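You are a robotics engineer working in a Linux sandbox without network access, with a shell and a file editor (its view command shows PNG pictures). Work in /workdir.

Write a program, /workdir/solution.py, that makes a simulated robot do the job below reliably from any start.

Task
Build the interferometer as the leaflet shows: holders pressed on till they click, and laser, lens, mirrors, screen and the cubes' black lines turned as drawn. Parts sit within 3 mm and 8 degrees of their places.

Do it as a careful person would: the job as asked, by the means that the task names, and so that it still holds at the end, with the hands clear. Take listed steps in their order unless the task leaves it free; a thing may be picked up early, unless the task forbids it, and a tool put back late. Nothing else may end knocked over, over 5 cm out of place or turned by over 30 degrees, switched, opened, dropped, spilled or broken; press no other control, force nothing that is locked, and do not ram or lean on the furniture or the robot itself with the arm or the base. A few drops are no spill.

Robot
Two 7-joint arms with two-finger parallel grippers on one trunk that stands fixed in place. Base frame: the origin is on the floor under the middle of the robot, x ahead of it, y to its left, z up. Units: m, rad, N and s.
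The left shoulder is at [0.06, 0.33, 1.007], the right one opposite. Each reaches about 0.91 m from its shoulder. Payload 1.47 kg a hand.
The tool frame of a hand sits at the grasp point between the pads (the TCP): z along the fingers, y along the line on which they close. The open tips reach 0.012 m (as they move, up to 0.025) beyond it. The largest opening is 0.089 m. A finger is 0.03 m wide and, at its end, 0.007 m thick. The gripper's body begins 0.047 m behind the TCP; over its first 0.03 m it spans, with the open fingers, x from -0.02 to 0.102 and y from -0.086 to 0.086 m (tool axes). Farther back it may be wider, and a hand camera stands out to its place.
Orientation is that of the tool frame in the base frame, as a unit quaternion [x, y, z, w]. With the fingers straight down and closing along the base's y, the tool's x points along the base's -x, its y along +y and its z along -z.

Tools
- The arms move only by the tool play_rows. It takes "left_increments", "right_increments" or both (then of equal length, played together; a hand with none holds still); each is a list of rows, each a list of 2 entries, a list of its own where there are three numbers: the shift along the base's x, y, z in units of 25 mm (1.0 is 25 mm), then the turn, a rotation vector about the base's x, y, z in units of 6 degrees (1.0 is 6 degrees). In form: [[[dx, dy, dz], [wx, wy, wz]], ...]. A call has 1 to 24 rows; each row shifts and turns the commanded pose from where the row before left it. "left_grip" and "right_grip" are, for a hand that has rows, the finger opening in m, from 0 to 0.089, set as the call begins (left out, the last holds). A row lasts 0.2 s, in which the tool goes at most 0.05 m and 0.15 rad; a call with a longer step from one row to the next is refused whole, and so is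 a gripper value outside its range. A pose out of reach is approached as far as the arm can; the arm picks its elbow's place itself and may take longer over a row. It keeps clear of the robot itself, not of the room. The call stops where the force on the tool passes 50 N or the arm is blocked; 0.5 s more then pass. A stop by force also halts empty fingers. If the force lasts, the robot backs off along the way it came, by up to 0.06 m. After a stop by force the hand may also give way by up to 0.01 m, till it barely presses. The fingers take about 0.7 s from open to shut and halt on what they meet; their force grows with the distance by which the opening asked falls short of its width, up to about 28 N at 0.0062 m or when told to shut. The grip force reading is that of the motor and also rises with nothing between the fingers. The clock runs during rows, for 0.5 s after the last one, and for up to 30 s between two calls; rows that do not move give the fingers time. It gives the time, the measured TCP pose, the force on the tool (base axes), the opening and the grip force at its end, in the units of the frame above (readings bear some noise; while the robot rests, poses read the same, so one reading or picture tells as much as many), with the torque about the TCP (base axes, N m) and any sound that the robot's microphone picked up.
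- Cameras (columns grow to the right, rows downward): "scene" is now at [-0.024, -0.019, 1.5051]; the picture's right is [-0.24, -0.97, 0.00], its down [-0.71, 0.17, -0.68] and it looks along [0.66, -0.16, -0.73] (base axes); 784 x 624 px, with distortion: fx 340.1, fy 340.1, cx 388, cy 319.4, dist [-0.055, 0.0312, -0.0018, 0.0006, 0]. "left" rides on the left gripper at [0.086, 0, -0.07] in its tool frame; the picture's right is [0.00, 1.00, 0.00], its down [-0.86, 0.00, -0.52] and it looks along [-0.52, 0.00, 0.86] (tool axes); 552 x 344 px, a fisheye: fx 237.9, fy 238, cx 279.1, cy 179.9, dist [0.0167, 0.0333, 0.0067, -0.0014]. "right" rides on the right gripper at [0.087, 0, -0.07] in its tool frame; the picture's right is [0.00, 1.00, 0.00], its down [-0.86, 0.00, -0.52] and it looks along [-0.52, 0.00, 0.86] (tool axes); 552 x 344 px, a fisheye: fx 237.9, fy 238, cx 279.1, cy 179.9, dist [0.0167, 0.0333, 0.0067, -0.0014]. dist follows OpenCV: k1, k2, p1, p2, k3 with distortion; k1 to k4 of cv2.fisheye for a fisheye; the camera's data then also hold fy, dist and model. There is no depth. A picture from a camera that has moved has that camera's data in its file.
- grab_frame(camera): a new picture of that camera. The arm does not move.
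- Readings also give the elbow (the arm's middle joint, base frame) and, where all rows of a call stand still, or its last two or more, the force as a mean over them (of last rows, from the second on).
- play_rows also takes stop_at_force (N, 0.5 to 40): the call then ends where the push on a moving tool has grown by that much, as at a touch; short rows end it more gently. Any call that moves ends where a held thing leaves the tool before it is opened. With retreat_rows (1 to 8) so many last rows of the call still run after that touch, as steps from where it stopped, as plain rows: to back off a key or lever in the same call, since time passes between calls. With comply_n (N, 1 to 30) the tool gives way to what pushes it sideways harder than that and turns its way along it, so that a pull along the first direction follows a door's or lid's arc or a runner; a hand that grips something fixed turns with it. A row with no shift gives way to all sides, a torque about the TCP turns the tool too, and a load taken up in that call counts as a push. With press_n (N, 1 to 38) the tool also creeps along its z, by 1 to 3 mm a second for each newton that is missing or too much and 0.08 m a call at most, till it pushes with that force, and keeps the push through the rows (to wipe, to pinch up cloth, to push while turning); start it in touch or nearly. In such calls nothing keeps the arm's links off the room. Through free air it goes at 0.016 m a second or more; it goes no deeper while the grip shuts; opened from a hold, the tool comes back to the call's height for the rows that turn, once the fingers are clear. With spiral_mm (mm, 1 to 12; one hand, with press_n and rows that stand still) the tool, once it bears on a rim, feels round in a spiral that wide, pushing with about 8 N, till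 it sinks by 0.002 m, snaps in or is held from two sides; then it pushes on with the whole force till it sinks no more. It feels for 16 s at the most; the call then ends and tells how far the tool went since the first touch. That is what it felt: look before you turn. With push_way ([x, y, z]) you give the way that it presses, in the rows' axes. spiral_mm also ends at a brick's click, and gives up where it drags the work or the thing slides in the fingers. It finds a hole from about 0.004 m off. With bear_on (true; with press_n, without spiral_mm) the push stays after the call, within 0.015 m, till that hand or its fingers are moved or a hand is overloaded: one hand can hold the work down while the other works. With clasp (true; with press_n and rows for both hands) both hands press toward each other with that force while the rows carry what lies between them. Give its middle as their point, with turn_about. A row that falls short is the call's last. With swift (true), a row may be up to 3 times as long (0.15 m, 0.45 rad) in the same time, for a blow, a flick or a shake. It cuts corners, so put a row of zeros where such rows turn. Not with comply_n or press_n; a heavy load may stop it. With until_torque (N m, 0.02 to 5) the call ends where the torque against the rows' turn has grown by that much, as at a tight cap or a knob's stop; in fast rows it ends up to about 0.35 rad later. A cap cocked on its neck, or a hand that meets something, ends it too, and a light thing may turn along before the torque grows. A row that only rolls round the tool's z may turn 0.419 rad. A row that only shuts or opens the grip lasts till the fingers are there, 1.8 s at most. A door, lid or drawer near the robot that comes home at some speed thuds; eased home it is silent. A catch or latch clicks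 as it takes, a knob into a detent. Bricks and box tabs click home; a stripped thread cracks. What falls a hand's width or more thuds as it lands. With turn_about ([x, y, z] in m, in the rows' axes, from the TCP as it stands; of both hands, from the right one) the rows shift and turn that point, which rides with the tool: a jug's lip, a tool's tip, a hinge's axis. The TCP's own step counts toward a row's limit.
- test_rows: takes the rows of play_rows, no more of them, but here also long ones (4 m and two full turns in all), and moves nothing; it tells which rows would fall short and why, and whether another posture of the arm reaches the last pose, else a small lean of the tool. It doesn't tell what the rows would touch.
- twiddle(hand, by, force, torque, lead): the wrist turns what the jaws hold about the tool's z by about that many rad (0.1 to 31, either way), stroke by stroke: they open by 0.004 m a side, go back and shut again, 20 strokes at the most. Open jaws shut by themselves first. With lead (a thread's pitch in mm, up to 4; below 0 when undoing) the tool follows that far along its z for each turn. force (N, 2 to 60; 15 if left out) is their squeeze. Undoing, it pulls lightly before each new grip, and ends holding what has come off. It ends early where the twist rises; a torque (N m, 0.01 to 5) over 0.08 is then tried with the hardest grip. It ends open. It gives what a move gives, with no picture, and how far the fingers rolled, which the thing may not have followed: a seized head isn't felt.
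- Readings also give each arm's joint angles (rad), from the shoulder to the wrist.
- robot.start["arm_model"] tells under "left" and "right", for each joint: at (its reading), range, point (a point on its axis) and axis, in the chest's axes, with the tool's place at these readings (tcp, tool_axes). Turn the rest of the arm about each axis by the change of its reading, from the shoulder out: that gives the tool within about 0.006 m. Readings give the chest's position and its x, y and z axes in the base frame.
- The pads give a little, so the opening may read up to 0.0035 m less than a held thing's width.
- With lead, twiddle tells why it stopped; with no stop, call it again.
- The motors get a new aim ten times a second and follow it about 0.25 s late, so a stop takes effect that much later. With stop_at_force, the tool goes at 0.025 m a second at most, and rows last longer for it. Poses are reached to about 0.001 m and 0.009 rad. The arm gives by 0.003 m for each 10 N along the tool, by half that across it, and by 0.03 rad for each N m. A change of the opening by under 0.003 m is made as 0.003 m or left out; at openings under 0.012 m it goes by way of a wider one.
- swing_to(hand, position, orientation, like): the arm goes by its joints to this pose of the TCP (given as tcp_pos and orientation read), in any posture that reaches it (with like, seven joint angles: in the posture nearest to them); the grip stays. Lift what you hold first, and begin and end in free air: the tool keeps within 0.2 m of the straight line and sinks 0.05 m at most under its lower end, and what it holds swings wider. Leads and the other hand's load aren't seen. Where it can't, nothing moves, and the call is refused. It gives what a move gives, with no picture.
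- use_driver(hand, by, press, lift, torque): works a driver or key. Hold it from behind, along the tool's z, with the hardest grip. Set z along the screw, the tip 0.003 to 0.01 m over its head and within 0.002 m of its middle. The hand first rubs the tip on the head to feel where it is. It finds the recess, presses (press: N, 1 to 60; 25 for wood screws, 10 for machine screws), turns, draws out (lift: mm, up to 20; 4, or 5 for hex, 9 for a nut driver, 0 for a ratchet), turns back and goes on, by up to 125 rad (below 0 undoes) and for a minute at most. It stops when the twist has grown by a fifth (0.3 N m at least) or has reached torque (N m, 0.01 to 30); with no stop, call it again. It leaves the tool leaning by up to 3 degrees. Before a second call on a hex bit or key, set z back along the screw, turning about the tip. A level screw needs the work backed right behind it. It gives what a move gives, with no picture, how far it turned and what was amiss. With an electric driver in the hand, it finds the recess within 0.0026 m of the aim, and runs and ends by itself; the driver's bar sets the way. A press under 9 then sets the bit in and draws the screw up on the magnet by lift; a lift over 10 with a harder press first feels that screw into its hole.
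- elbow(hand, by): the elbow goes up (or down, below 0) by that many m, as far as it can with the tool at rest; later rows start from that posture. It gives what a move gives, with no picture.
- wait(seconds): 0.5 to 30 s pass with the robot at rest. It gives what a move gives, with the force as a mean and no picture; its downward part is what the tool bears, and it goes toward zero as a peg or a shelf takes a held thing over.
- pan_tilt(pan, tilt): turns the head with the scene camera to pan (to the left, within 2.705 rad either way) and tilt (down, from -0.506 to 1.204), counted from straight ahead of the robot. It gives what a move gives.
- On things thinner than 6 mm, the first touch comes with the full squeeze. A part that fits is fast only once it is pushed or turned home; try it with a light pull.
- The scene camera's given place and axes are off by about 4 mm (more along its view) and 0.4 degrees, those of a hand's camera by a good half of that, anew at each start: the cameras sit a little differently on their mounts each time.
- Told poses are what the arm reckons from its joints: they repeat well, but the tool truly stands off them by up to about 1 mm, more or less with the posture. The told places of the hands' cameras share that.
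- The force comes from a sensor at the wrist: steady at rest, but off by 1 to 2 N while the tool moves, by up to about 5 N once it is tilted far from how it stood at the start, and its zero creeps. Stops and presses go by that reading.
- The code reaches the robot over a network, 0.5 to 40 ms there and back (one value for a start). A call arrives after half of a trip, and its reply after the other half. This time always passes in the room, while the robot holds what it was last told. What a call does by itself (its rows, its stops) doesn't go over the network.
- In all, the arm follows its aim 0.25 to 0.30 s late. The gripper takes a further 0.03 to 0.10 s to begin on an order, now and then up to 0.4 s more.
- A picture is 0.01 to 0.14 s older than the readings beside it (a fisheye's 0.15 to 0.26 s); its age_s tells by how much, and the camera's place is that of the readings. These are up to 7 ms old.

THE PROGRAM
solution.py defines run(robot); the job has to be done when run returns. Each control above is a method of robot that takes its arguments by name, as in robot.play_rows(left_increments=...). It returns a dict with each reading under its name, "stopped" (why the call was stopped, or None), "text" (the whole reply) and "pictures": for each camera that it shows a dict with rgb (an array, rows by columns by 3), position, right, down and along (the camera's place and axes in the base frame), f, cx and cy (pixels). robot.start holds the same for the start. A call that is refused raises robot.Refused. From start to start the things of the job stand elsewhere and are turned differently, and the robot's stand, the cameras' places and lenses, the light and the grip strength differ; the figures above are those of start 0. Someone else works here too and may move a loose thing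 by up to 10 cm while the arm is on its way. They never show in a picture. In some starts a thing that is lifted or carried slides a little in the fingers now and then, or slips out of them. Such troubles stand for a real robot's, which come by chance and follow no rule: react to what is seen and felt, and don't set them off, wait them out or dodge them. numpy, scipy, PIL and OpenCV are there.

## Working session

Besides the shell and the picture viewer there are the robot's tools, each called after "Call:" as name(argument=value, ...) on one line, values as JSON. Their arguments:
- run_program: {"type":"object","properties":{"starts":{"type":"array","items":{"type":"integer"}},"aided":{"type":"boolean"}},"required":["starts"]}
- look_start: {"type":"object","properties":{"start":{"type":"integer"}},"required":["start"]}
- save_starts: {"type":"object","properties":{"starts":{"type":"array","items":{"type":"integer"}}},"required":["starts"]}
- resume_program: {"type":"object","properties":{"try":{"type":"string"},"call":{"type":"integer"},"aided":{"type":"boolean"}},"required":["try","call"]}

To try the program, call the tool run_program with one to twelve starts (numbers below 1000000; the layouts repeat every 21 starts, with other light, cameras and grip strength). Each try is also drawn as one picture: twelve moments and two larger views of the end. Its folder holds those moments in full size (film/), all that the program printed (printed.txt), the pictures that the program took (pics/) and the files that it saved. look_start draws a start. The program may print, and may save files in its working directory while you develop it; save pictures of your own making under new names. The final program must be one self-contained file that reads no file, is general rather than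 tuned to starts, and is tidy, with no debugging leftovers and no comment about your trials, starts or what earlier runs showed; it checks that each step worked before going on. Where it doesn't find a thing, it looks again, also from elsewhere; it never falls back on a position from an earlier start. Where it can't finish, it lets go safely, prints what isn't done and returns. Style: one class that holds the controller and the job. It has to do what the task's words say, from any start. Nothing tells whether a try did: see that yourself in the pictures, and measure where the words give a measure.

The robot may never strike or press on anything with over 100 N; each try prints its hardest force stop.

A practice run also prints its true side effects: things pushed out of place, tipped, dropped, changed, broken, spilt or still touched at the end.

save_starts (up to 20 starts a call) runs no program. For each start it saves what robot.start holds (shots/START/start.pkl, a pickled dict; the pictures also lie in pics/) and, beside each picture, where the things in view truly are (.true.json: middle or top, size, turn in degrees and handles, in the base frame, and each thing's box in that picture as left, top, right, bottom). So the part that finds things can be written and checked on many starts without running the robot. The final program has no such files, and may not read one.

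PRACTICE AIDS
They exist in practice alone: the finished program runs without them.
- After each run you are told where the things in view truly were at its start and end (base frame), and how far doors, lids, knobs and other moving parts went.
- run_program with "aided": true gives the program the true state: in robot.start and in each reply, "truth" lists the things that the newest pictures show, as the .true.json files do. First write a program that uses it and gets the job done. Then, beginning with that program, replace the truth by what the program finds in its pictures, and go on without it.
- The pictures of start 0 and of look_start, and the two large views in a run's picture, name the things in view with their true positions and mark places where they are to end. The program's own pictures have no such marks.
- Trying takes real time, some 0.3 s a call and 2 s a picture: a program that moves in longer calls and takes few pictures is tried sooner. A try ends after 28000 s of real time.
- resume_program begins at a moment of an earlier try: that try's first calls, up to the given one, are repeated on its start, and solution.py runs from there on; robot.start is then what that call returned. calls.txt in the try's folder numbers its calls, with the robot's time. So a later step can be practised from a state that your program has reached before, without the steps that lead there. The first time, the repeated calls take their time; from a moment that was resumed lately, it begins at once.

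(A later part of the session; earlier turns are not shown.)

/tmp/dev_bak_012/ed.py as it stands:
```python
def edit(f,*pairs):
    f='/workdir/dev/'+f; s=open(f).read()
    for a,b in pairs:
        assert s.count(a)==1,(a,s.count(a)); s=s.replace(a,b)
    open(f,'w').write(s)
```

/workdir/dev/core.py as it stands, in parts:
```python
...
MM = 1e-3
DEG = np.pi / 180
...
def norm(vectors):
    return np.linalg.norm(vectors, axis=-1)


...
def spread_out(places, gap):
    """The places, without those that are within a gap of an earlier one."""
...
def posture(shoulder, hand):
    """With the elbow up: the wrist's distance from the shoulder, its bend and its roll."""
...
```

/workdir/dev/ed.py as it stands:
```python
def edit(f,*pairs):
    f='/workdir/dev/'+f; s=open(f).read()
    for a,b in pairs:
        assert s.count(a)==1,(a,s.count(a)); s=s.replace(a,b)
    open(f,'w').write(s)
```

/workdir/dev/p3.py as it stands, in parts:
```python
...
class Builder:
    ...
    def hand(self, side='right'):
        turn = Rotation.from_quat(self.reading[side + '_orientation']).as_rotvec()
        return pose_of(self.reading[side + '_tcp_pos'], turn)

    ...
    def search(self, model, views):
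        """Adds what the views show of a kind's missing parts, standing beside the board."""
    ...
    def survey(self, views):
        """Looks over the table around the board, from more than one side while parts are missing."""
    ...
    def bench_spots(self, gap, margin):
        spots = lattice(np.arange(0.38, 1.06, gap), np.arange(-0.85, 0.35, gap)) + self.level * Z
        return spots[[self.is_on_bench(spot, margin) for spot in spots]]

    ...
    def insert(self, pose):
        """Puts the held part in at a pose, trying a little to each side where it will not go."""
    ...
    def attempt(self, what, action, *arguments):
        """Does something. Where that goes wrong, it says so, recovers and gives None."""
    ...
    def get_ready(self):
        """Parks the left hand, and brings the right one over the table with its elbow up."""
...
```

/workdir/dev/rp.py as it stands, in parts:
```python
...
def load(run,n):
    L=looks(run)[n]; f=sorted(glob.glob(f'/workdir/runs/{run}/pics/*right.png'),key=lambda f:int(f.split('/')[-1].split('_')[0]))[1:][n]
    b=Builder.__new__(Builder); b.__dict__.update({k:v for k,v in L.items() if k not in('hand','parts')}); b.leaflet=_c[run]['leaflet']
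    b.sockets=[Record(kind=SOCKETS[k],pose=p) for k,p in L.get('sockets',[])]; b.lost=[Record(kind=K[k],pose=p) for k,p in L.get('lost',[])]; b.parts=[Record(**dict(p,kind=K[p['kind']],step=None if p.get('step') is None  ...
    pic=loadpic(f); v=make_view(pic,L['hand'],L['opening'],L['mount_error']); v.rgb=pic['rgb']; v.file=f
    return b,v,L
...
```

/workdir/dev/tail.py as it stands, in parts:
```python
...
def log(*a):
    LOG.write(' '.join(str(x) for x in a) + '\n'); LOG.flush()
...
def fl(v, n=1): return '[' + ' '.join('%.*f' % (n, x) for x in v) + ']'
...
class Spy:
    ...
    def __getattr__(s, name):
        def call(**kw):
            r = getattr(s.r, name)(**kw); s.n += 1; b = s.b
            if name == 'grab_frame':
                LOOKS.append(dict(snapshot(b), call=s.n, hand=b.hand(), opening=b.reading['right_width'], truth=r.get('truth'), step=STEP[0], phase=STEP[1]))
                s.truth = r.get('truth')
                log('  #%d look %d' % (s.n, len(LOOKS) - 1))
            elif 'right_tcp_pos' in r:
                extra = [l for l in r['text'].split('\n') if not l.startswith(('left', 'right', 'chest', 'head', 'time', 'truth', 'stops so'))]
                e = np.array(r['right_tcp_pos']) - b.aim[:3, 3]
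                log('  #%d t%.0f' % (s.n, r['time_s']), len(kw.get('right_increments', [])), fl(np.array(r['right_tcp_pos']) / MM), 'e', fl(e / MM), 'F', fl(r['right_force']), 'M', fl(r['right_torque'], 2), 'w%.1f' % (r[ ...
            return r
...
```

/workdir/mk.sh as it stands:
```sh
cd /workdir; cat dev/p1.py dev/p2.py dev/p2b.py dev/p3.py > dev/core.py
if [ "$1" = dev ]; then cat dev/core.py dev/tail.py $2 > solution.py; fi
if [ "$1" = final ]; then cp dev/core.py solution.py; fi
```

Call:
run_program(starts=[21,26,30,33,34,35,36,37], aided=true)

```text
start 21: the program ran to its end; ended at 567 s after 331 calls; force stops 1, the hardest at 50 N; side effects: none; picture: runs/014_start21/film.png
truly, at the start (base frame, m): breadboard middle [0.693, -0.217, 0.752], turned -93.0 degrees; laser cradle middle [0.728, 0.07, 0.773], turned -92.0 degrees; lens post middle [0.725, -0.02, 0.785], turned -92.0 degrees; cube table middle [0.581, -0.016, 0.773], turned -92.0 degrees; kinematic mount middle [0.663, -0.019, 0.783], turned -92.0 degrees; kinematic mount middle [0.666, 0.071, 0.783], turned -92.0 degrees; cube table middle [0.797, -0.023, 0.773], turned -92.0 degrees; screen clip middle [0.584, 0.074, 0.775], turned -92.0 degrees; laser module middle [0.534, -0.364, 0.752], turned -71.0 degrees; beam splitter cube middle [0.548, -0.116, 0.752], turned -84.0 degrees; mirror slide middle [0.579, -0.583, 0.763], turned -92.0 degrees; beam splitter cube middle [0.542, -0.288, 0.752], turned -84.0 degrees; mirror slide middle [0.644, -0.585, 0.763], turned -92.0 degrees; viewing screen middle [0.709, -0.587, 0.77], turned -92.0 degrees; click-on post holder middle [0.547, -0.431, 0.761], turned -79.0 degrees; click-on post holder middle [0.605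, -0.407, 0.761], turned -75.0 degrees
truly, at the end (base frame, m): breadboard middle [0.692, -0.217, 0.752], turned -93.0 degrees; laser cradle middle [0.623, -0.101, 0.797], turned -93.0 degrees; lens post middle [0.618, -0.175, 0.809], turned -4.0 degrees; cube table middle [0.614, -0.25, 0.797], turned -4.0 degrees; kinematic mount middle [0.603, -0.331, 0.807], turned 132.0 degrees; kinematic mount middle [0.695, -0.249, 0.807], turned -48.0 degrees; cube table middle [0.683, -0.33, 0.797], turned -3.0 degrees; screen clip middle [0.759, -0.334, 0.799], turned -93.0 degrees; laser module middle [0.622, -0.106, 0.832], turned -92.0 degrees; beam splitter cube middle [0.682, -0.33, 0.833], turned -93.0 degrees; mirror slide middle [0.609, -0.327, 0.838], turned 132.0 degrees; beam splitter cube middle [0.614, -0.25, 0.832], turned -94.0 degrees; mirror slide middle [0.689, -0.254, 0.838], turned -48.0 degrees; viewing screen middle [0.759, -0.333, 0.845], turned -93.0 degrees; click-on post holder middle [0.622, -0.101, 0.778], turned -18.0 degrees; click-on post holder middle [0.614, -0.25, 0.778], turned -111.0 degrees
real 1195 s, cpu 40 s, calls 331

start 26: the program ran to its end; ended at 2104 s after 1183 calls; force stops 1, the hardest at 105 N; side effects: none; picture: runs/014_start26/film.png
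truly, at the start (base frame, m): breadboard middle [0.671, -0.311, 0.752], turned -103.0 degrees; laser cradle middle [0.717, -0.004, 0.773], turned -98.0 degrees; lens post middle [0.705, -0.093, 0.785], turned -98.0 degrees; cube table middle [0.563, -0.074, 0.773], turned -98.0 degrees; kinematic mount middle [0.644, -0.085, 0.783], turned -98.0 degrees; kinematic mount middle [0.656, 0.004, 0.783], turned -98.0 degrees; cube table middle [0.777, -0.103, 0.773], turned -98.0 degrees; screen clip middle [0.575, 0.015, 0.775], turned -98.0 degrees; laser module middle [0.485, -0.361, 0.752], turned -99.0 degrees; beam splitter cube middle [0.516, -0.145, 0.752], turned -106.0 degrees; mirror slide middle [0.503, -0.639, 0.763], turned -98.0 degrees; beam splitter cube middle [0.517, -0.278, 0.752], turned -107.0 degrees; mirror slide middle [0.568, -0.647, 0.763], turned -98.0 degrees; viewing screen middle [0.632, -0.656, 0.77], turned -98.0 degrees; click-on post holder middle [0.515, -0.491, 0.761], turned -116.0 degrees; click-on post holder middle [0.568, -0.509, 0.761], turned -93.0 degrees
truly, at the end (base frame, m): breadboard middle [0.671, -0.311, 0.752], turned -103.0 degrees; laser cradle middle [0.622, -0.183, 0.798], turned -173.0 degrees; lens post middle [0.605, -0.257, 0.809], turned -13.0 degrees; cube table middle [0.563, -0.074, 0.773], turned -96.0 degrees; kinematic mount middle [0.645, -0.084, 0.783], turned -92.0 degrees; kinematic mount middle [0.656, 0.004, 0.783], turned -98.0 degrees; cube table middle [0.644, -0.42, 0.797], turned -13.0 degrees; screen clip middle [0.718, -0.437, 0.799], turned -103.0 degrees; laser module middle [0.485, -0.361, 0.752], turned -99.0 degrees; beam splitter cube middle [0.516, -0.145, 0.752], turned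 -106.0 degrees; mirror slide middle [0.503, -0.639, 0.763], turned -98.0 degrees; beam splitter cube middle [0.517, -0.278, 0.752], turned -107.0 degrees; mirror slide middle [0.568, -0.647, 0.763], turned -98.0 degrees; viewing screen middle [0.632, -0.656, 0.77], turned -98.0 degrees; click-on post holder middle [0.605, -0.257, 0.778], turned -95.0 degrees; click-on post holder middle [0.571, -0.403, 0.778], turned -70.0 degrees
the holder for the first cube: stopped in row 5 (right hand): the held thing left the tool; the commanded pose is now the measured one
the cube table for the first cube: stopped in row 5 (right hand): the held thing left the tool; the commanded pose is now the measured one
the cube table for the first cube: none was found that can be taken
the cube table for the first cube: none was found that can be taken
the cube table for the first cube: stopped in row 5 (right hand): the force on the tool passed its limit at 105 N (the readings are from after the stop); the commanded pose is now the measured one
the cube table for the first cube: none was found that can be taken
the cube table for the first cube: none was found that can be taken
the cube table for the first cube: none was found that can be taken
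the cube table for the first cube: none was found that can be taken
the cube table for the first cube: none was found that can be taken
not done: the cube table for the first cube
not done: the kinematic mount for the far mirror
not done: the kinematic mount for the near mirror
not done: the beam splitter cube for the second cube
not done: the beam splitter cube for the first cube
not done: the laser for the laser
not done: the screen for the screen
not done: the mirror slide for the far mirror
not done: the mirror slide for the near mirror
real 3344 s, cpu 323 s, calls 1183

start 30: the program ran to its end; ended at 570 s after 333 calls; force stops 1, the hardest at 50 N; side effects: none; picture: runs/014_start30/film.png
truly, at the start (base frame, m): breadboard middle [0.636, -0.323, 0.752], turned -104.0 degrees; laser cradle middle [0.72, -0.034, 0.773], turned -101.0 degrees; lens post middle [0.703, -0.122, 0.785], turned -101.0 degrees; cube table middle [0.561, -0.095, 0.773], turned -101.0 degrees; kinematic mount middle [0.642, -0.111, 0.783], turned -101.0 degrees; kinematic mount middle [0.659, -0.022, 0.783], turned -101.0 degrees; cube table middle [0.773, -0.136, 0.773], turned -101.0 degrees; screen clip middle [0.578, -0.007, 0.775], turned -101.0 degrees; laser module middle [0.443, -0.37, 0.752], turned -100.0 degrees; beam splitter cube middle [0.488, -0.241, 0.752], turned -91.0 degrees; mirror slide middle [0.469, -0.655, 0.763], turned -101.0 degrees; beam splitter cube middle [0.468, -0.303, 0.752], turned -105.0 degrees; mirror slide middle [0.533, -0.667, 0.763], turned -101.0 degrees; viewing screen middle [0.597, -0.679, 0.77], turned -101.0 degrees; click-on post holder middle [0.473, -0.503, 0.761], turned -106.0 degrees; click-on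 post holder middle [0.54, -0.509, 0.761], turned -70.0 degrees
truly, at the end (base frame, m): breadboard middle [0.636, -0.323, 0.752], turned -104.0 degrees; laser cradle middle [0.589, -0.195, 0.797], turned -104.0 degrees; lens post middle [0.57, -0.269, 0.809], turned -14.0 degrees; cube table middle [0.552, -0.341, 0.797], turned -14.0 degrees; kinematic mount middle [0.527, -0.419, 0.807], turned 122.0 degrees; kinematic mount middle [0.633, -0.354, 0.807], turned -59.0 degrees; cube table middle [0.608, -0.432, 0.797], turned -14.0 degrees; screen clip middle [0.68, -0.45, 0.799], turned -104.0 degrees; laser module middle [0.588, -0.199, 0.832], turned -104.0 degrees; beam splitter cube middle [0.608, -0.431, 0.832], turned 76.0 degrees; mirror slide middle [0.533, -0.415, 0.838], turned 122.0 degrees; beam splitter cube middle [0.553, -0.341, 0.832], turned -104.0 degrees; mirror slide middle [0.626, -0.359, 0.838], turned -59.0 degrees; viewing screen middle [0.68, -0.45, 0.845], turned -104.0 degrees; click-on post holder middle [0.589, -0.195, 0.778], turned -56.0 degrees; click-on post holder middle [0.553, -0.341, 0.778], turned -61.0 degrees
real 1181 s, cpu 36 s, calls 333

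start 33: the program ran to its end; ended at 538 s after 287 calls; force stops 0; side effects: none; picture: runs/014_start33/film.png
truly, at the start (base frame, m): breadboard middle [0.665, -0.341, 0.752], turned -109.0 degrees; laser cradle middle [0.725, -0.036, 0.773], turned -101.0 degrees; lens post middle [0.709, -0.124, 0.785], turned -101.0 degrees; cube table middle [0.567, -0.098, 0.773], turned -101.0 degrees; kinematic mount middle [0.648, -0.113, 0.783], turned -101.0 degrees; kinematic mount middle [0.664, -0.024, 0.783], turned -101.0 degrees; cube table middle [0.779, -0.137, 0.773], turned -101.0 degrees; screen clip middle [0.584, -0.009, 0.775], turned -101.0 degrees; laser module middle [0.491, -0.375, 0.752], turned -108.0 degrees; beam splitter cube middle [0.508, -0.227, 0.752], turned -77.0 degrees; mirror slide middle [0.478, -0.658, 0.763], turned -101.0 degrees; beam splitter cube middle [0.493, -0.309, 0.752], turned -115.0 degrees; mirror slide middle [0.541, -0.67, 0.763], turned -101.0 degrees; viewing screen middle [0.605, -0.682, 0.77], turned -101.0 degrees; click-on post holder middle [0.461, -0.477, 0.761], turned -90.0 degrees; click-on post holder middle [0.523, -0.528, 0.761], turned -117.0 degrees
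truly, at the end (base frame, m): breadboard middle [0.665, -0.341, 0.752], turned -109.0 degrees; laser cradle middle [0.63, -0.21, 0.797], turned -109.0 degrees; lens post middle [0.605, -0.281, 0.809], turned -19.0 degrees; cube table middle [0.626, -0.447, 0.797], turned -110.0 degrees; kinematic mount middle [0.648, -0.113, 0.783], turned -101.0 degrees; kinematic mount middle [0.664, -0.024, 0.783], turned -101.0 degrees; cube table middle [0.77, -0.099, 0.752], turned -177.0 degrees; screen clip middle [0.697, -0.472, 0.799], turned -110.0 degrees; laser module middle [0.491, -0.375, 0.752], turned -108.0 degrees; beam splitter cube middle [0.508, -0.227, 0.752], turned -77.0 degrees; mirror slide middle [0.478, -0.658, 0.763], turned -101.0 degrees; beam splitter cube middle [0.493, -0.309, 0.752], turned -115.0 degrees; mirror slide middle [0.541, -0.67, 0.763], turned -101.0 degrees; viewing screen middle [0.605, -0.682, 0.77], turned -101.0 degrees; click-on post holder middle [0.63, -0.21, 0.778], turned -61.0 degrees; click-on post holder middle [0.58, -0.351, 0.778], turned -84.0 degrees
the cube table for the second cube: stopped in row 8 (right hand): the held thing left the tool; the commanded pose is now the measured one
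the cube table for the first cube: none was found that can be taken
the cube table for the first cube: none was found that can be taken
the cube table for the first cube: none was found that can be taken
the cube table for the first cube: none was found that can be taken
the cube table for the first cube: none was found that can be taken
the cube table for the first cube: none was found that can be taken
the cube table for the first cube: none was found that can be taken
the cube table for the first cube: none was found that can be taken
the cube table for the first cube: none was found that can be taken
not done: the cube table for the first cube
not done: the kinematic mount for the far mirror
not done: the kinematic mount for the near mirror
not done: the beam splitter cube for the second cube
not done: the beam splitter cube for the first cube
not done: the laser for the laser
not done: the screen for the screen
not done: the mirror slide for the far mirror
not done: the mirror slide for the near mirror
real 979 s, cpu 93 s, calls 287

start 34: the program ran to its end; ended at 644 s after 369 calls; force stops 0; side effects: none; picture: runs/014_start34/film.png
truly, at the start (base frame, m): breadboard middle [0.748, -0.202, 0.752], turned -94.0 degrees; laser cradle middle [0.728, 0.093, 0.773], turned -91.0 degrees; lens post middle [0.727, 0.003, 0.785], turned -91.0 degrees; cube table middle [0.583, 0.005, 0.773], turned -91.0 degrees; kinematic mount middle [0.665, 0.004, 0.783], turned -91.0 degrees; kinematic mount middle [0.666, 0.094, 0.783], turned -91.0 degrees; cube table middle [0.799, 0.003, 0.773], turned -91.0 degrees; screen clip middle [0.584, 0.095, 0.775], turned -91.0 degrees; laser module middle [0.585, -0.308, 0.752], turned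 -92.0 degrees; beam splitter cube middle [0.569, -0.117, 0.752], turned -82.0 degrees; mirror slide middle [0.593, -0.562, 0.763], turned -91.0 degrees; beam splitter cube middle [0.539, -0.218, 0.752], turned -95.0 degrees; mirror slide middle [0.658, -0.563, 0.763], turned -91.0 degrees; viewing screen middle [0.723, -0.564, 0.77], turned -91.0 degrees; click-on post holder middle [0.58, -0.405, 0.761], turned -75.0 degrees; click-on post holder middle [0.644, -0.405, 0.761], turned -85.0 degrees
truly, at the end (base frame, m): breadboard middle [0.788, -0.242, 0.752], turned -94.0 degrees; laser cradle middle [0.718, -0.125, 0.798], turned -95.0 degrees; lens post middle [0.713, -0.2, 0.809], turned -4.0 degrees; cube table middle [0.709, -0.274, 0.797], turned -3.0 degrees; kinematic mount middle [0.697, -0.355, 0.807], turned 130.0 degrees; kinematic mount middle [0.791, -0.273, 0.807], turned -49.0 degrees; cube table middle [0.778, -0.354, 0.797], turned -93.0 degrees; screen clip middle [0.854, -0.359, 0.799], turned -94.0 degrees; laser module middle [0.718, -0.13, 0.833], turned -95.0 degrees; beam splitter cube middle [0.779, -0.354, 0.832], turned -93.0 degrees; mirror slide middle [0.703, -0.351, 0.838], turned 130.0 degrees; beam splitter cube middle [0.709, -0.274, 0.832], turned -94.0 degrees; mirror slide middle [0.784, -0.278, 0.838], turned -49.0 degrees; viewing screen middle [0.854, -0.359, 0.845], turned -94.0 degrees; click-on post holder middle [0.714, -0.2, 0.778], turned -44.0 degrees; click-on post holder middle [0.704, -0.349, 0.778], turned -114.0 degrees
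the board: its top was not felt where it was seen
real 1319 s, cpu 57 s, calls 369

start 35: the program ran to its end; ended at 717 s after 388 calls; force stops 1, the hardest at 50 N; side effects: none; picture: runs/014_start35/film.png
truly, at the start (base frame, m): breadboard middle [0.742, -0.25, 0.752], turned -98.0 degrees; laser cradle middle [0.737, 0.058, 0.773], turned -93.0 degrees; lens post middle [0.732, -0.032, 0.785], turned -93.0 degrees; cube table middle [0.588, -0.024, 0.773], turned -93.0 degrees; kinematic mount middle [0.67, -0.028, 0.783], turned -93.0 degrees; kinematic mount middle [0.675, 0.061, 0.783], turned -93.0 degrees; cube table middle [0.804, -0.036, 0.773], turned -93.0 degrees; screen clip middle [0.593, 0.066, 0.775], turned -93.0 degrees; laser module middle [0.547, -0.288, 0.752], turned -125.0 degrees; beam splitter cube middle [0.557, -0.082, 0.752], turned -71.0 degrees; mirror slide middle [0.57, -0.591, 0.763], turned -93.0 degrees; beam splitter cube middle [0.584, -0.228, 0.752], turned -97.0 degrees; mirror slide middle [0.635, -0.594, 0.763], turned -93.0 degrees; viewing screen middle [0.7, -0.598, 0.77], turned -93.0 degrees; click-on post holder middle [0.543, -0.424, 0.761], turned -67.0 degrees; click-on post holder middle [0.606, -0.435, 0.761], turned -82.0 degrees
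truly, at the end (base frame, m): breadboard middle [0.741, -0.25, 0.752], turned -98.0 degrees; laser cradle middle [0.68, -0.128, 0.797], turned -98.0 degrees; lens post middle [0.67, -0.202, 0.809], turned -8.0 degrees; cube table middle [0.66, -0.276, 0.797], turned -7.0 degrees; kinematic mount middle [0.644, -0.356, 0.807], turned 128.0 degrees; kinematic mount middle [0.742, -0.281, 0.807], turned -53.0 degrees; cube table middle [0.724, -0.362, 0.797], turned -7.0 degrees; screen clip middle [0.799, -0.371, 0.799], turned -98.0 degrees; laser module middle [0.679, -0.133, 0.832], turned -98.0 degrees; beam splitter cube middle [0.723, -0.362, 0.833], turned -97.0 degrees; mirror slide middle [0.65, -0.352, 0.838], turned 128.0 degrees; beam splitter cube middle [0.66, -0.277, 0.832], turned 82.0 degrees; mirror slide middle [0.735, -0.287, 0.838], turned -53.0 degrees; viewing screen middle [0.8, -0.37, 0.845], turned -98.0 degrees; click-on post holder middle [0.67, -0.202, 0.778], turned -41.0 degrees; click-on post holder middle [0.66, -0.277, 0.778], turned -57.0 degrees
the holder for the lens: stopped in row 5 (right hand): the held thing left the tool; the commanded pose is now the measured one
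real 1433 s, cpu 85 s, calls 388

start 36: the program ran to its end; ended at 1008 s after 503 calls; force stops 0; side effects: none; picture: runs/014_start36/film.png
truly, at the start (base frame, m): breadboard middle [0.702, -0.244, 0.752], turned -103.0 degrees; laser cradle middle [0.719, 0.055, 0.773], turned -93.0 degrees; lens post middle [0.714, -0.035, 0.785], turned -93.0 degrees; cube table middle [0.57, -0.027, 0.773], turned -93.0 degrees; kinematic mount middle [0.652, -0.031, 0.783], turned -93.0 degrees; kinematic mount middle [0.657, 0.058, 0.783], turned -93.0 degrees; cube table middle [0.786, -0.038, 0.773], turned -93.0 degrees; screen clip middle [0.575, 0.063, 0.775], turned -93.0 degrees; laser module middle [0.506, -0.32, 0.752], turned -116.0 degrees; beam splitter cube middle [0.538, -0.156, 0.752], turned -96.0 degrees; mirror slide middle [0.557, -0.594, 0.763], turned -93.0 degrees; beam splitter cube middle [0.52, -0.255, 0.752], turned -73.0 degrees; mirror slide middle [0.622, -0.598, 0.763], turned -93.0 degrees; viewing screen middle [0.687, -0.601, 0.77], turned -93.0 degrees; click-on post holder middle [0.503, -0.45, 0.761], turned -62.0 degrees; click-on post holder middle [0.591, -0.461, 0.761], turned -97.0 degrees
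truly, at the end (base frame, m): breadboard middle [0.702, -0.244, 0.752], turned -103.0 degrees; laser cradle middle [0.652, -0.118, 0.797], turned -103.0 degrees; lens post middle [0.636, -0.191, 0.809], turned -13.0 degrees; cube table middle [0.619, -0.264, 0.797], turned -13.0 degrees; kinematic mount middle [0.595, -0.341, 0.807], turned 122.0 degrees; kinematic mount middle [0.699, -0.276, 0.807], turned -57.0 degrees; cube table middle [0.675, -0.354, 0.797], turned -13.0 degrees; screen clip middle [0.748, -0.37, 0.799], turned -103.0 degrees; laser module middle [0.651, -0.122, 0.832], turned -103.0 degrees; beam splitter cube middle [0.675, -0.353, 0.832], turned -103.0 degrees; mirror slide middle [0.602, -0.337, 0.838], turned 121.0 degrees; beam splitter cube middle [0.619, -0.263, 0.833], turned 77.0 degrees; mirror slide middle [0.692, -0.281, 0.838], turned -57.0 degrees; viewing screen middle [0.748, -0.37, 0.845], turned -103.0 degrees; click-on post holder middle [0.619, -0.264, 0.779], turned -51.0 degrees; click-on post holder middle [0.636, -0.191, 0.778], turned -20.0 degrees
the holder for the second cube: stopped in row 18 (right hand): the held thing left the tool; the commanded pose is now the measured one
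the holder for the near mirror: stopped in row 5 (right hand): the held thing left the tool; the commanded pose is now the measured one
the holder for the laser: stopped in row 5 (right hand): the held thing left the tool; the commanded pose is now the measured one
real 1895 s, cpu 148 s, calls 503

start 37: the program ran to its end; ended at 586 s after 352 calls; force stops 0; side effects: none; picture: runs/014_start37/film.png
truly, at the start (base frame, m): breadboard middle [0.691, -0.275, 0.752], turned -100.0 degrees; laser cradle middle [0.721, 0.015, 0.773], turned -94.0 degrees; lens post middle [0.714, -0.075, 0.785], turned -94.0 degrees; cube table middle [0.571, -0.064, 0.773], turned -94.0 degrees; kinematic mount middle [0.653, -0.07, 0.783], turned -94.0 degrees; kinematic mount middle [0.659, 0.02, 0.783], turned -94.0 degrees; cube table middle [0.786, -0.08, 0.773], turned -94.0 degrees; screen clip middle [0.578, 0.026, 0.775], turned -94.0 degrees; laser module middle [0.508, -0.332, 0.752], turned -96.0 degrees; beam splitter cube middle [0.523, -0.132, 0.752], turned -107.0 degrees; mirror slide middle [0.543, -0.63, 0.763], turned -94.0 degrees; beam splitter cube middle [0.529, -0.216, 0.752], turned -79.0 degrees; mirror slide middle [0.608, -0.635, 0.763], turned -94.0 degrees; viewing screen middle [0.673, -0.64, 0.77], turned -94.0 degrees; click-on post holder middle [0.522, -0.467, 0.761], turned -69.0 degrees; click-on post holder middle [0.632, -0.475, 0.761], turned -92.0 degrees
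truly, at the end (base frame, m): breadboard middle [0.691, -0.275, 0.752], turned -100.0 degrees; laser cradle middle [0.635, -0.151, 0.797], turned -100.0 degrees; lens post middle [0.621, -0.225, 0.809], turned -10.0 degrees; cube table middle [0.609, -0.299, 0.797], turned -10.0 degrees; kinematic mount middle [0.589, -0.378, 0.807], turned 126.0 degrees; kinematic mount middle [0.691, -0.306, 0.807], turned -55.0 degrees; cube table middle [0.67, -0.386, 0.797], turned -10.0 degrees; screen clip middle [0.744, -0.398, 0.799], turned -100.0 degrees; laser module middle [0.634, -0.156, 0.832], turned -100.0 degrees; beam splitter cube middle [0.67, -0.385, 0.832], turned -100.0 degrees; mirror slide middle [0.594, -0.374, 0.838], turned 126.0 degrees; beam splitter cube middle [0.609, -0.3, 0.832], turned 80.0 degrees; mirror slide middle [0.685, -0.311, 0.838], turned -55.0 degrees; viewing screen middle [0.745, -0.398, 0.845], turned -100.0 degrees; click-on post holder middle [0.635, -0.151, 0.778], turned -19.0 degrees; click-on post holder middle [0.609, -0.299, 0.778], turned -69.0 degrees
real 1326 s, cpu 40 s, calls 352
```

```bash
cd /workdir && for s in 26 33 35 36 21 34 37; do python3 dev/brief.py -s 014_start$s | cut -c1-260 | uniq | head -9; done; grep -n -B4 -A3 "105 N" runs/014_start26/log.txt | cut -c1-150 | head -12
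```

```text
#### 014_start26
 BOARD(-5,-0,-0) SURVEY
holder@firstc A.68 L0 !! stopped in row 5 (right hand): the held thing left the tool
holder@firstc any.68 found 0.68 at [484 -564 763] up [0.01 -0.00 1.00] fi.68 L0 .64 .68 P[-0.7:-1 4.5:0T 5.9:9 7.5:17 12.8:18S]
cubetab@firstc A.86 L0 !! stopped in row 5 (right hand): the held thing left the tool
cubetab@firstc any.13 any.13 any.15 any.12 any.01 any.00 any.00 any.00 any.00 any.00 any.00 any.00 any.00 any.00 any.00 found NOTHING !! none was found that can be taken
cubetab@firstc any.13 any.13 any.13 any.11 any.00 any.00 any.00 any.00 any.00 any.00 any.00 any.00 any.00 any.00 any.00 found NOTHING !! none was found that can be taken
cubetab@firstc any.33 any.16 any.17 any.19 any.08 any.02 any.02 any.00 any.00 !! stopped in row 5 (right hand): the force on the tool passed
cubetab@firstc any.23 any.13 any.16 any.15 any.01 any.02 any.00 any.00 any.00 any.00 any.00 any.00 any.00 any.00 any.00 any.00 found NOTHING !! none was found that can be taken
#### 014_start33
 BOARD(8,-4,-0) BOARD(-9,-4,-0) BOARD(2,7,0) SURVEY
cubetab@second A.77 L18 !! stopped in row 8 (right hand): the held thing left the tool
cubetab@second any.65 any.64 found 0.64 at [792 -98 757] up [-0.98 0.00 0.21] fi.81 L0 .72 .73 S.64 P[6.9:0T 11.5:-0 35.6:0T] C.77
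cubetab@firstc !! none was found that can be taken
cubetab@firstc any.65 found 0.65 at [792 -98 757] up [0.98 0.01 0.22] !! none was found that can be taken
cubetab@firstc any.66 found 0.66 at [792 -98 757] up [0.97 -0.00 0.23] !! none was found that can be taken
cubetab@firstc any.65 found 0.65 at [792 -98 757] up [0.00 0.98 0.22] !! none was found that can be taken
cubetab@firstc any.64 found 0.64 at [792 -98 757] up [0.00 0.98 0.21] !! none was found that can be taken
#### 014_start35
holder@lens A.66 L0 !! stopped in row 5 (right hand): the held thing left the tool
holder@lens any.50 any.53 found 0.53 at [540 -549 753] up [-0.98 0.14 -0.10] fi.68 L0 .64 .64 P[5.6:-0T 7.1:8 8.5:15 12.5:17S]
holder@laser A.70 L31 STOPOVER w25 [580 -770 740] up [0.0 0.0 1.0] SET_DOWN .69 .72
holder@laser any.65 found 0.65 at [581 -770 762] up [0.01 -0.00 1.00] fi.68 L0 .62 .65 P[5.6:0T 6.4:8 7.7:14 12.7:15S]
cubetab@second A.77 L32 .73 .86 G(-0.5,0.6|-5.9) S.00(-3.5,0.5,-0.0|-0.0) .84 .82 .85 .84 P[5.3:0T 5.8:7 5.8:14 5.8:1 0.9:-0 -0.3:-0 5.1:0T 5.1:7 5.3:13 5.4:1 0.8:-0 7.5:-0T 11.5:0 15.3:0T 15.7:5 18.7:7 25.1:5 29.0:5 34.7:5] C.81
cubetab@firstc A.82 L0 .48 .60 G(0.1,2.1|-1.1) S.69 P[0.3:-1 7.1:-0T 11.0:-0 36.1:0T] C.81
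inspect@inspec C.85 C.66(2.3,-2.4,0.4|1.0) C.78 C.73 C.64 C.54 C.63
#388 t717
#### 014_start36
holder@second A.67 L8 !! stopped in row 18 (right hand): the held thing left the too
holder@second any.56 any.53 found 0.53 at [629 -362 771] up [0.99 0.09 -0.11] fi.59 L18 STOPOVER w25 [500 -770 783] up [-0.0 0.0 -1.0] SET_DOWN .71 .74
holder@second any.82 found 0.82 at [500 -769 761] up [-0.00 0.01 -1.00] fi.71 L0 .66 .66 P[4.8:-1T 5.6:8 7.3:15 8.2:22 13.1:23S]
holder@nearmi A.69 L0 !! stopped in row 5 (right hand): the held thing left the tool
holder@nearmi any.55 any.58 found 0.58 at [637 -451 754] up [-0.96 -0.25 -0.09] fi.69 L0 .67 .66 P[6.7:-4T 6.7:7 7.5:16 11.4:20S]
holder@lens A.87 L42 STOPOVER w25 [509 -509 755] up [-1.0 0.0 -0.1] SET_DOWN .68 .71 G(2.2,0.3|-0.6)
holder@lens any.59 found 0.59 at [523 -487 754] up [-1.00 0.00 -0.08] fi.74 L10 STOPOVER w43 [509 -729 755] up [-1.0 0.0 -0.1] SET_DOWN .62 .60
holder@lens any.58 found 0.58 at [518 -708 754] up [0.07 0.99 -0.09] fi.53 L29 STOPOVER w25 [640 -710 740] up [0.0 0.0 1.0] SET_DOWN .71 .61
#### 014_start21
mirrors@nearmi A.73 A.42(-1.3,-11.5,0.1|3.8) L0 .74 .78 G(-0.8,0.9|-1.7) S.53(0.3,-1.7,-0.4|0.5) P[12.7:-0T] C.79(-0.5,2.4,0.3|0.8)
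inspect@inspec C.85 C.69(1.1,-2.0,0.7|-0.0) C.77 C.69(-0.8,2.3,-0.1|1.6) C.61 C.55 C.66
#331 t567
#### 014_start34
 BOARD(-2,-7,0) BOARD(-6,7,-0) BOARD(7,-1,0) BOARD(37,42,0) !! its top was not felt where it was seen BOARD(-2,-7,0) BOARD(-6,7,-0) BOARD(7,-0,0) SURVEY
beamspl@second A.55 L8 .35 .63 G(-0.4,4.3|-0.6) S.71 P[9.8:0T] C.71
mirrors@nearmi A.67 A.22(-0.9,-6.2,0.1|-12.5) L0 STOPOVER w32 [560 -390 740] up [0.0 0.0 1.0] SET_DOWN .60 .66
mirrors@nearmi any.73 found 0.73 at [560 -392 758] up [-0.02 -0.01 1.00] fi.71 fi.30(2.5,-7.8,-0.0|1.3) L0 .71 .76 S.52 P[12.9:1T] C.78(-0.4,2.1,-0.2|-1.5)
inspect@inspec C.84 C.71 C.77 C.70(-0.5,2.8,-0.1|-0.6) C.57(0.1,0.3,1.6|0.0) C.53 C.62
#369 t644
#### 014_start37
cubetab@second A.83 L23 .66 .80 G(-0.2,2.2|-2.2) S.50 .79 .77 .79 .78 P[0.0:0 9.7:1T 9.7:5 10.2:12 9.2:2 7.9:2 7.3:1 -0.1:0 0.3:0 0.2:0 7.3:1T 7.3:7 7.2:14 7.3:2 1.1:0 1.0:0 1.1:1 38.2:2T] C.73
beamspl@firstc A.77 L8 .30 .67 G(-1.0,4.9|0.9) S.77 P[9.7:1T] C.71
inspect@inspec C.81(-0.2,-2.8,-0.2|-0.0) C.67 C.77(0.5,1.9,-0.5|-1.0) C.69(0.1,3.1,-0.0|0.8) C.63 C.55 C.60
#352 t586
868-    anyhow 0.00 
869-  #523 t950 12 [740.1 -232.4 893.2] e [15.2 7.6 1.9] F [-0.3 2.6 -0.3] M [-0.25 -0.02 -0.01] w88.8    
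870-  #524 look 197
871-    board (-1.8 -0.8 -1.8 | -0.2 0.9 0.2)
872:  #525 t952 12 [702.0 -232.7 784.3] e [-98.0 90.1 -110.3] F [0.1 -1.7 1.0] M [0.03 -0.06 -0.06] w89.1  stopped in row 5 (right hand): the force on
873:!! ['cube table@first cube', 'find'] stopped in row 5 (right hand): the force on the tool passed its limit at 105 N (the readings are from after t
874-- recover
875-  #526 t953 2 [701.3 -228.8 784.4] e [-0.7 3.9 0.1] F [0.3 0.5 0.1] M [0.00 0.03 0.04] w88.8    
876-  #527 t954 11 [698.9 -229.1 828.9] e [-3.1 3.6 -69.7] F [0.1 0.3 -0.6] M [-0.02 0.05 0.01] w88.8    
```

```bash
cd /workdir && python3 - <<'EOF'
import re
for s in (26,21,30,33,34,35,36,37):
    L=open(f'runs/014_start{s}/log.txt').read().split('\n'); o=[]
    for l in L:
        m=re.match(r'  #(\d+) t\d+ (\d+) \[(.*?)\] e \[(.*?)\]',l)
        if m and 'TOUCH' not in l:
            e=[float(x) for x in m[4].split()]; F=float(re.search(r'F \[\S+ \S+ (\S+)\]',l)[1])
            if (max(map(abs,e))>9 and F<4) or 'passed' in l: o.append('#%s(%s)e%.0f%s'%(m[1],' '.join(x.split('.')[0] for x in m[3].split()),max(map(abs,e)),' STOP' if 'passed' in l else ''))
    print(s,len(o),*o[:14])
EOF
grep -B3 "passed" runs/014_start21/log.txt | cut -c1-130; sed -n '524,526p' runs/014_start26/calls.txt | cut -c1-200; python3 -c "
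import pickle;s=pickle.load(open('shots/0/start.pkl','rb'));print(s['arm_model']['right']['range'])"
```

```text
26 103 #2(659 -269 1049)e367 #90(486 -561 871)e231 #178(717 -436 900)e21 #206(561 -73 924)e257 #262(738 13 893)e82 #326(744 -698 892)e79 #375(544 205 890)e32 #391(800 -252 891)e61 #411(740 -466 890)e70 #423(722 -596 891)e28 #433(550 -729 890)e35 #435(554 -727 891)e111 #437(556 -726 891)e101 #439(563 -722 891)e57
21 8 #2(660 -269 1050)e303 #13(643 -213 782)e13 STOP #232(609 -326 925)e42 #267(533 -364 889)e85 #273(569 -262 894)e157 #274(614 -128 894)e23 #283(700 -547 889)e53 #315(611 -335 921)e35
30 7 #2(660 -270 1049)e243 #13(584 -312 781)e7 STOP #228(538 -399 925)e42 #246(579 -394 902)e42 #296(527 -665 909)e86 #310(460 -654 852)e30 #316(535 -423 920)e34
33 3 #2(660 -269 1049)e285 #164(696 -471 899)e21 #181(749 -190 927)e261
34 5 #2(660 -269 1049)e264 #150(713 -125 794)e37 #197(847 -360 928)e44 #251(702 -349 923)e42 #260(567 -117 862)e53
35 11 #2(660 -269 1050)e228 #100(659 -275 786)e19 STOP #107(551 -504 873)e303 #144(555 -717 884)e84 #164(666 -215 871)e88 #206(796 -369 924)e42 #281(650 -334 924)e42 #290(554 -80 887)e80 #314(606 -250 894)e86 #321(638 -263 897)e21 #372(651 -357 922)e35
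36 17 #2(660 -270 1049)e260 #66(482 -780 881)e85 #119(591 -460 873)e123 #187(625 -449 870)e53 #207(517 -702 868)e49 #213(625 -719 871)e72 #232(637 -190 873)e54 #243(529 -476 868)e52 #249(529 -475 866)e247 #274(536 -453 888)e84 #341(747 -370 902)e22 #401(608 -303 929)e43 #412(560 -211 891)e84 #425(520 -254 889)e81
37 6 #2(659 -269 1050)e302 #164(742 -398 901)e21 #252(597 -358 926)e43 #277(528 -214 891)e82 #282(593 -285 900)e18 #334(597 -383 919)e33
  #11 look 3
    board (1.9 0.5 -0.3 | -0.3 -0.3 0.0)
  #12 t25 5 [642.6 -214.9 793.2] e [-0.3 0.4 -0.3] F [-0.1 0.1 -0.2] M [-0.02 -0.04 0.00] w19.6    
  #13 t27 7 [643.2 -213.7 782.1] e [0.3 1.6 12.6] F [-0.3 0.2 0.6] M [-0.05 0.00 0.00] w19.6 T stopped in row 5 (right hand): the 
524 950.2 s grab_frame
525 951.8 s play_rows
526 952.7 s play_rows
[[-3.05433, 3.05433], [-2.02458, 2.05949], [-3.05433, 3.05433], [-0.05236, 3.15905], [-3.05433, 3.05433], [-1.65806, 3.10669], [-3.05433, 3.05433]]
```

```bash
cd /workdir && cat > /tmp/e5.py <<'EOF'
import sys,re; sys.path.insert(0,'/workdir/dev')
from ed import edit
edit('tail.py',("'T' if 'stop_at_force' in kw else '',","'T' if 'stop_at_force' in kw else '', 'Q', fl(np.degrees(r['right_joint angles']), 0),"))
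EOF
python3 /tmp/e5.py; cat > dev/h_post.py <<'EOF'
def harness(b):
    b.get_ready()
    views = next(filter(None, (b.attempt('the board', b.calibrate) for _ in range(4))), None)
    b.survey(views); b.look = lambda: None; b.level += 0.1
    nearest = np.array([0.563, -0.074, 0.76])
    spots = np.array(sorted(b.bench_spots(0.04, 0.06), key=lambda s: norm(s - nearest)))
    travel = b.travel
    def tr(goal, **k):
        travel(goal, **k); s, be, ro = posture(b.shoulder, goal)
        log('POST', fl(goal[:3, 3] / MM, 0), 'lean %.0f str %.3f bend %.0f roll %.0f' % (np.degrees(np.arccos(-goal[2, 2])), s, be / DEG, ro / DEG), 'e%.0f' % (norm((b.hand() - goal)[:3, 3]) / MM), fl(np.degrees(b.reading['right_joint angles']), 0))
    b.travel = tr
    for rep in range(2):
        for place in spread_out(spots, 0.17):
            b.attempt('look', b.look_around, place - 0.03 * Z)
EOF
sh mk.sh dev dev/h_post.py; grep -E "^  #(41[0-9]|42[0-9]|43[0-9]) t" runs/014_start26/log.txt | cut -c1-62
```

```text
  #411 t741 13 [740.7 -466.7 890.7] e [-17.5 69.7 -4.0] F [-0.
  #413 t745 18 [801.7 -465.9 894.9] e [-2.2 7.3 0.7] F [-0.1 0
  #415 t750 20 [728.3 -483.6 889.2] e [-0.7 -0.4 -1.0] F [0.1 
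  #417 t752 7 [670.5 -610.3 890.3] e [-0.2 0.0 -0.1] F [0.0 0.
  #419 t755 12 [713.0 -569.9 891.7] e [0.3 -0.1 -0.2] F [0.0 0
  #421 t758 10 [737.4 -609.5 893.4] e [0.1 0.2 0.1] F [-0.1 0.
  #423 t760 19 [722.3 -596.2 891.8] e [28.2 -26.9 1.8] F [-0.2
  #425 t763 11 [510.5 -666.7 889.9] e [3.0 -2.6 0.0] F [0.0 0.
  #427 t766 11 [452.3 -697.6 893.0] e [0.4 -0.1 0.9] F [0.0 0.
  #429 t769 10 [520.1 -707.8 889.8] e [-0.2 -0.0 -0.1] F [-0.1
  #431 t774 19 [475.5 -702.0 889.4] e [0.2 -1.1 -0.7] F [0.0 0
  #433 t776 6 [550.9 -729.0 890.9] e [-35.4 14.8 0.8] F [0.0 0
  #435 t776 12 [554.2 -727.0 891.1] e [-111.4 -22.8 -2.6] F [0
  #437 t778 18 [556.9 -726.6 891.1] e [-101.2 41.5 -2.6] F [-0
  #439 t779 24 [563.7 -722.7 891.2] e [-57.1 -13.6 1.1] F [0.0
```

Call:
run_program(starts=[26], aided=true)

```text
start 26: the program ran to its end; ended at 427 s after 145 calls; force stops 0; side effects: none; picture: runs/015_start26/film.png
truly, at the start (base frame, m): breadboard middle [0.671, -0.311, 0.752], turned -103.0 degrees; laser cradle middle [0.717, -0.004, 0.773], turned -98.0 degrees; lens post middle [0.705, -0.093, 0.785], turned -98.0 degrees; cube table middle [0.563, -0.074, 0.773], turned -98.0 degrees; kinematic mount middle [0.644, -0.085, 0.783], turned -98.0 degrees; kinematic mount middle [0.656, 0.004, 0.783], turned -98.0 degrees; cube table middle [0.777, -0.103, 0.773], turned -98.0 degrees; screen clip middle [0.575, 0.015, 0.775], turned -98.0 degrees; laser module middle [0.485, -0.361, 0.752], turned -99.0 degrees; beam splitter cube middle [0.516, -0.145, 0.752], turned -106.0 degrees; mirror slide middle [0.503, -0.639, 0.763], turned -98.0 degrees; beam splitter cube middle [0.517, -0.278, 0.752], turned -107.0 degrees; mirror slide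 middle [0.568, -0.647, 0.763], turned -98.0 degrees; viewing screen middle [0.632, -0.656, 0.77], turned -98.0 degrees; click-on post holder middle [0.515, -0.491, 0.761], turned -116.0 degrees; click-on post holder middle [0.568, -0.509, 0.761], turned -93.0 degrees
truly, at the end (base frame, m): breadboard middle [0.671, -0.311, 0.752], turned -103.0 degrees; laser cradle middle [0.717, -0.004, 0.773], turned -98.0 degrees; lens post middle [0.705, -0.093, 0.785], turned -98.0 degrees; cube table middle [0.563, -0.074, 0.773], turned -98.0 degrees; kinematic mount middle [0.644, -0.085, 0.783], turned -98.0 degrees; kinematic mount middle [0.656, 0.004, 0.783], turned -98.0 degrees; cube table middle [0.777, -0.103, 0.773], turned -98.0 degrees; screen clip middle [0.575, 0.015, 0.775], turned -98.0 degrees; laser module middle [0.485, -0.361, 0.752], turned -99.0 degrees; beam splitter cube middle [0.516, -0.145, 0.752], turned -106.0 degrees; mirror slide middle [0.503, -0.639, 0.763], turned -98.0 degrees; beam splitter cube middle [0.517, -0.278, 0.752], turned -107.0 degrees; mirror slide middle [0.568, -0.647, 0.763], turned -98.0 degrees; viewing screen middle [0.632, -0.656, 0.77], turned -98.0 degrees; click-on post holder middle [0.515, -0.491, 0.761], turned -116.0 degrees; click-on post holder middle [0.568, -0.509, 0.761], turned -93.0 degrees
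real 506 s, cpu 31 s, calls 145
```

```bash
cd /workdir && grep POST runs/015_start26/log.txt | sed 's/POST //; s/lean /L/; s/ str / /; s/bend /b/; s/roll /r/' | awk 'NR<=12 || NR%9==0 || $8!~/^e[0-4]$/' | head -48; grep -o "Q \[.*" runs/015_start26/log.txt | cut -d']' -f2 | sort | uniq -c | sort -rn | cut -c1-200 | head -5; grep -E "^  #(411|435) t" runs/014_start26/log.txt | cut -c100-330
```

```text
[583 -117 965] L0 0.530 b68 r-106 e1 [12 19 12 94 -4 68 109]
[534 -75 967] L10 0.476 b57 r-54 e1 [12 9 20 109 -12 57 56]
[603 -76 965] L0 0.562 b71 r7 e1 [4 28 28 83 -13 72 1]
[557 -75 965] L0 0.524 b67 r119 e1 [-13 25 49 94 -19 70 -107]
[590 55 965] L0 0.614 b79 r101 e0 [14 46 41 59 -28 84 -89]
[645 24 967] L10 0.608 b70 r45 e1 [10 43 32 63 -16 71 -35]
[664 72 968] L15 0.617 b63 r-14 e1 [24 44 18 59 -18 64 20]
[625 21 965] L0 0.624 b82 r-125 e1 [30 43 4 56 -3 81 126]
[643 -271 965] L0 0.549 b70 r-136 e1 [12 23 -8 88 3 70 134]
[640 -206 967] L10 0.548 b68 r-85 e1 [15 23 1 87 -11 69 85]
[686 -257 965] L0 0.591 b75 r-22 e0 [1 33 8 72 -4 75 24]
[655 -223 965] L0 0.567 b72 r89 e1 [-10 29 27 81 -13 73 -82]
[690 -139 965] L0 0.617 b80 r-138 e48 [24 63 -6 22 -8 93 80]
[493 -396 965] L0 0.416 b62 r-96 e5 [18 -6 -25 123 -4 61 94]
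[462 -339 967] L10 0.353 b53 r-46 e1 [24 -19 -21 137 -17 55 52]
[712 74 968] L45 0.612 b55 r-82 e101 [41 64 -45 26 28 96 87]
[797 35 968] L40 0.615 b30 r11 e10 [25 50 2 59 0 35 -2]
[641 -14 965] L0 0.620 b81 r118 e81 [17 62 19 27 0 82 -59]
[703 -244 965] L0 0.608 b78 r125 e8 [-2 41 16 59 -9 81 -114]
[711 -382 965] L0 0.612 b79 r115 e1 [-13 40 14 62 -9 80 -111]
[710 -433 965] L0 0.617 b80 r129 e53 [-21 65 30 21 -11 92 -76]
[676 -555 965] L0 0.615 b80 r88 e5 [-32 42 20 59 -12 80 -77]
[612 -762 967] L10 0.619 b71 r31 e1 [-35 43 -8 58 11 71 -34]
[585 -737 965] L0 0.623 b81 r-137 e44 [-26 61 -28 27 14 91 71]
[646 -628 965] L0 0.616 b80 r125 e115 [-41 68 29 22 -3 76 -57]
[565 -68 965] L0 0.534 b68 r96 e10 [-14 26 48 93 -18 68 -78]
[607 -86 965] L0 0.561 b71 r-15 e1 [-1 29 33 83 -16 72 26]
[653 -276 965] L0 0.558 b71 r-111 e1 [-7 25 16 85 -7 71 115]
[714 -31 969] L35 0.621 b71 r-86 e77 [21 62 11 22 -20 100 110]
[770 -91 969] L25 0.598 b47 r-15 e9 [7 43 21 65 -25 54 27]
[525 144 965] L0 0.623 b81 r-137 e1 [-108 -56 118 53 47 91 119]
[655 -54 965] L0 0.615 b80 r-132 e110 [-136 -74 109 20 42 81 55]
[716 -290 965] L0 0.616 b80 r-104 e11 [-144 -59 108 56 53 91 77]
[794 -202 969] L30 0.613 b58 r-63 e1 [-131 -66 105 60 46 64 32]
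[606 -537 965] L0 0.547 b70 r6 e0 [-155 -39 115 86 35 78 -27]
[787 -531 969] L35 0.617 b58 r70 e95 [-176 -70 92 31 85 109 -109]
[837 -475 969] L35 0.600 b34 r-11 e10 [-153 -79 84 63 96 70 -27]
[672 -563 965] L0 0.614 b79 r138 e69 [-175 -71 89 54 91 95 -66]
[495 -663 965] L0 0.515 b67 r137 e7 [-161 -69 78 91 70 102 -166]
[574 -739 965] L0 0.616 b80 r-103 e45 [-175 -64 89 73 66 98 66]
[647 -714 968] L15 0.611 b67 r-51 e108 [-175 -65 90 72 65 97 64]
[658 -769 968] L20 0.610 b55 r12 e125 [-176 -65 90 71 65 97 62]
[596 -696 965] L0 0.608 b78 r122 e12 [-175 -56 105 69 54 89 -137]
[648 -627 965] L0 0.618 b80 r121 e2 [-175 -58 109 58 53 92 -141]
[655 -748 968] L40 0.616 b68 r88 e118 [-175 -67 92 54 71 102 -142]
[778 -729 968] L40 0.615 b31 r16 e165 [-176 -67 92 54 71 102 -142]
[630 -673 965] L0 0.624 b82 r-105 e31 [-174 -67 92 59 70 100 -55]
    135    
      1  stopped in row 6 TOUCH  
8    
8    
```

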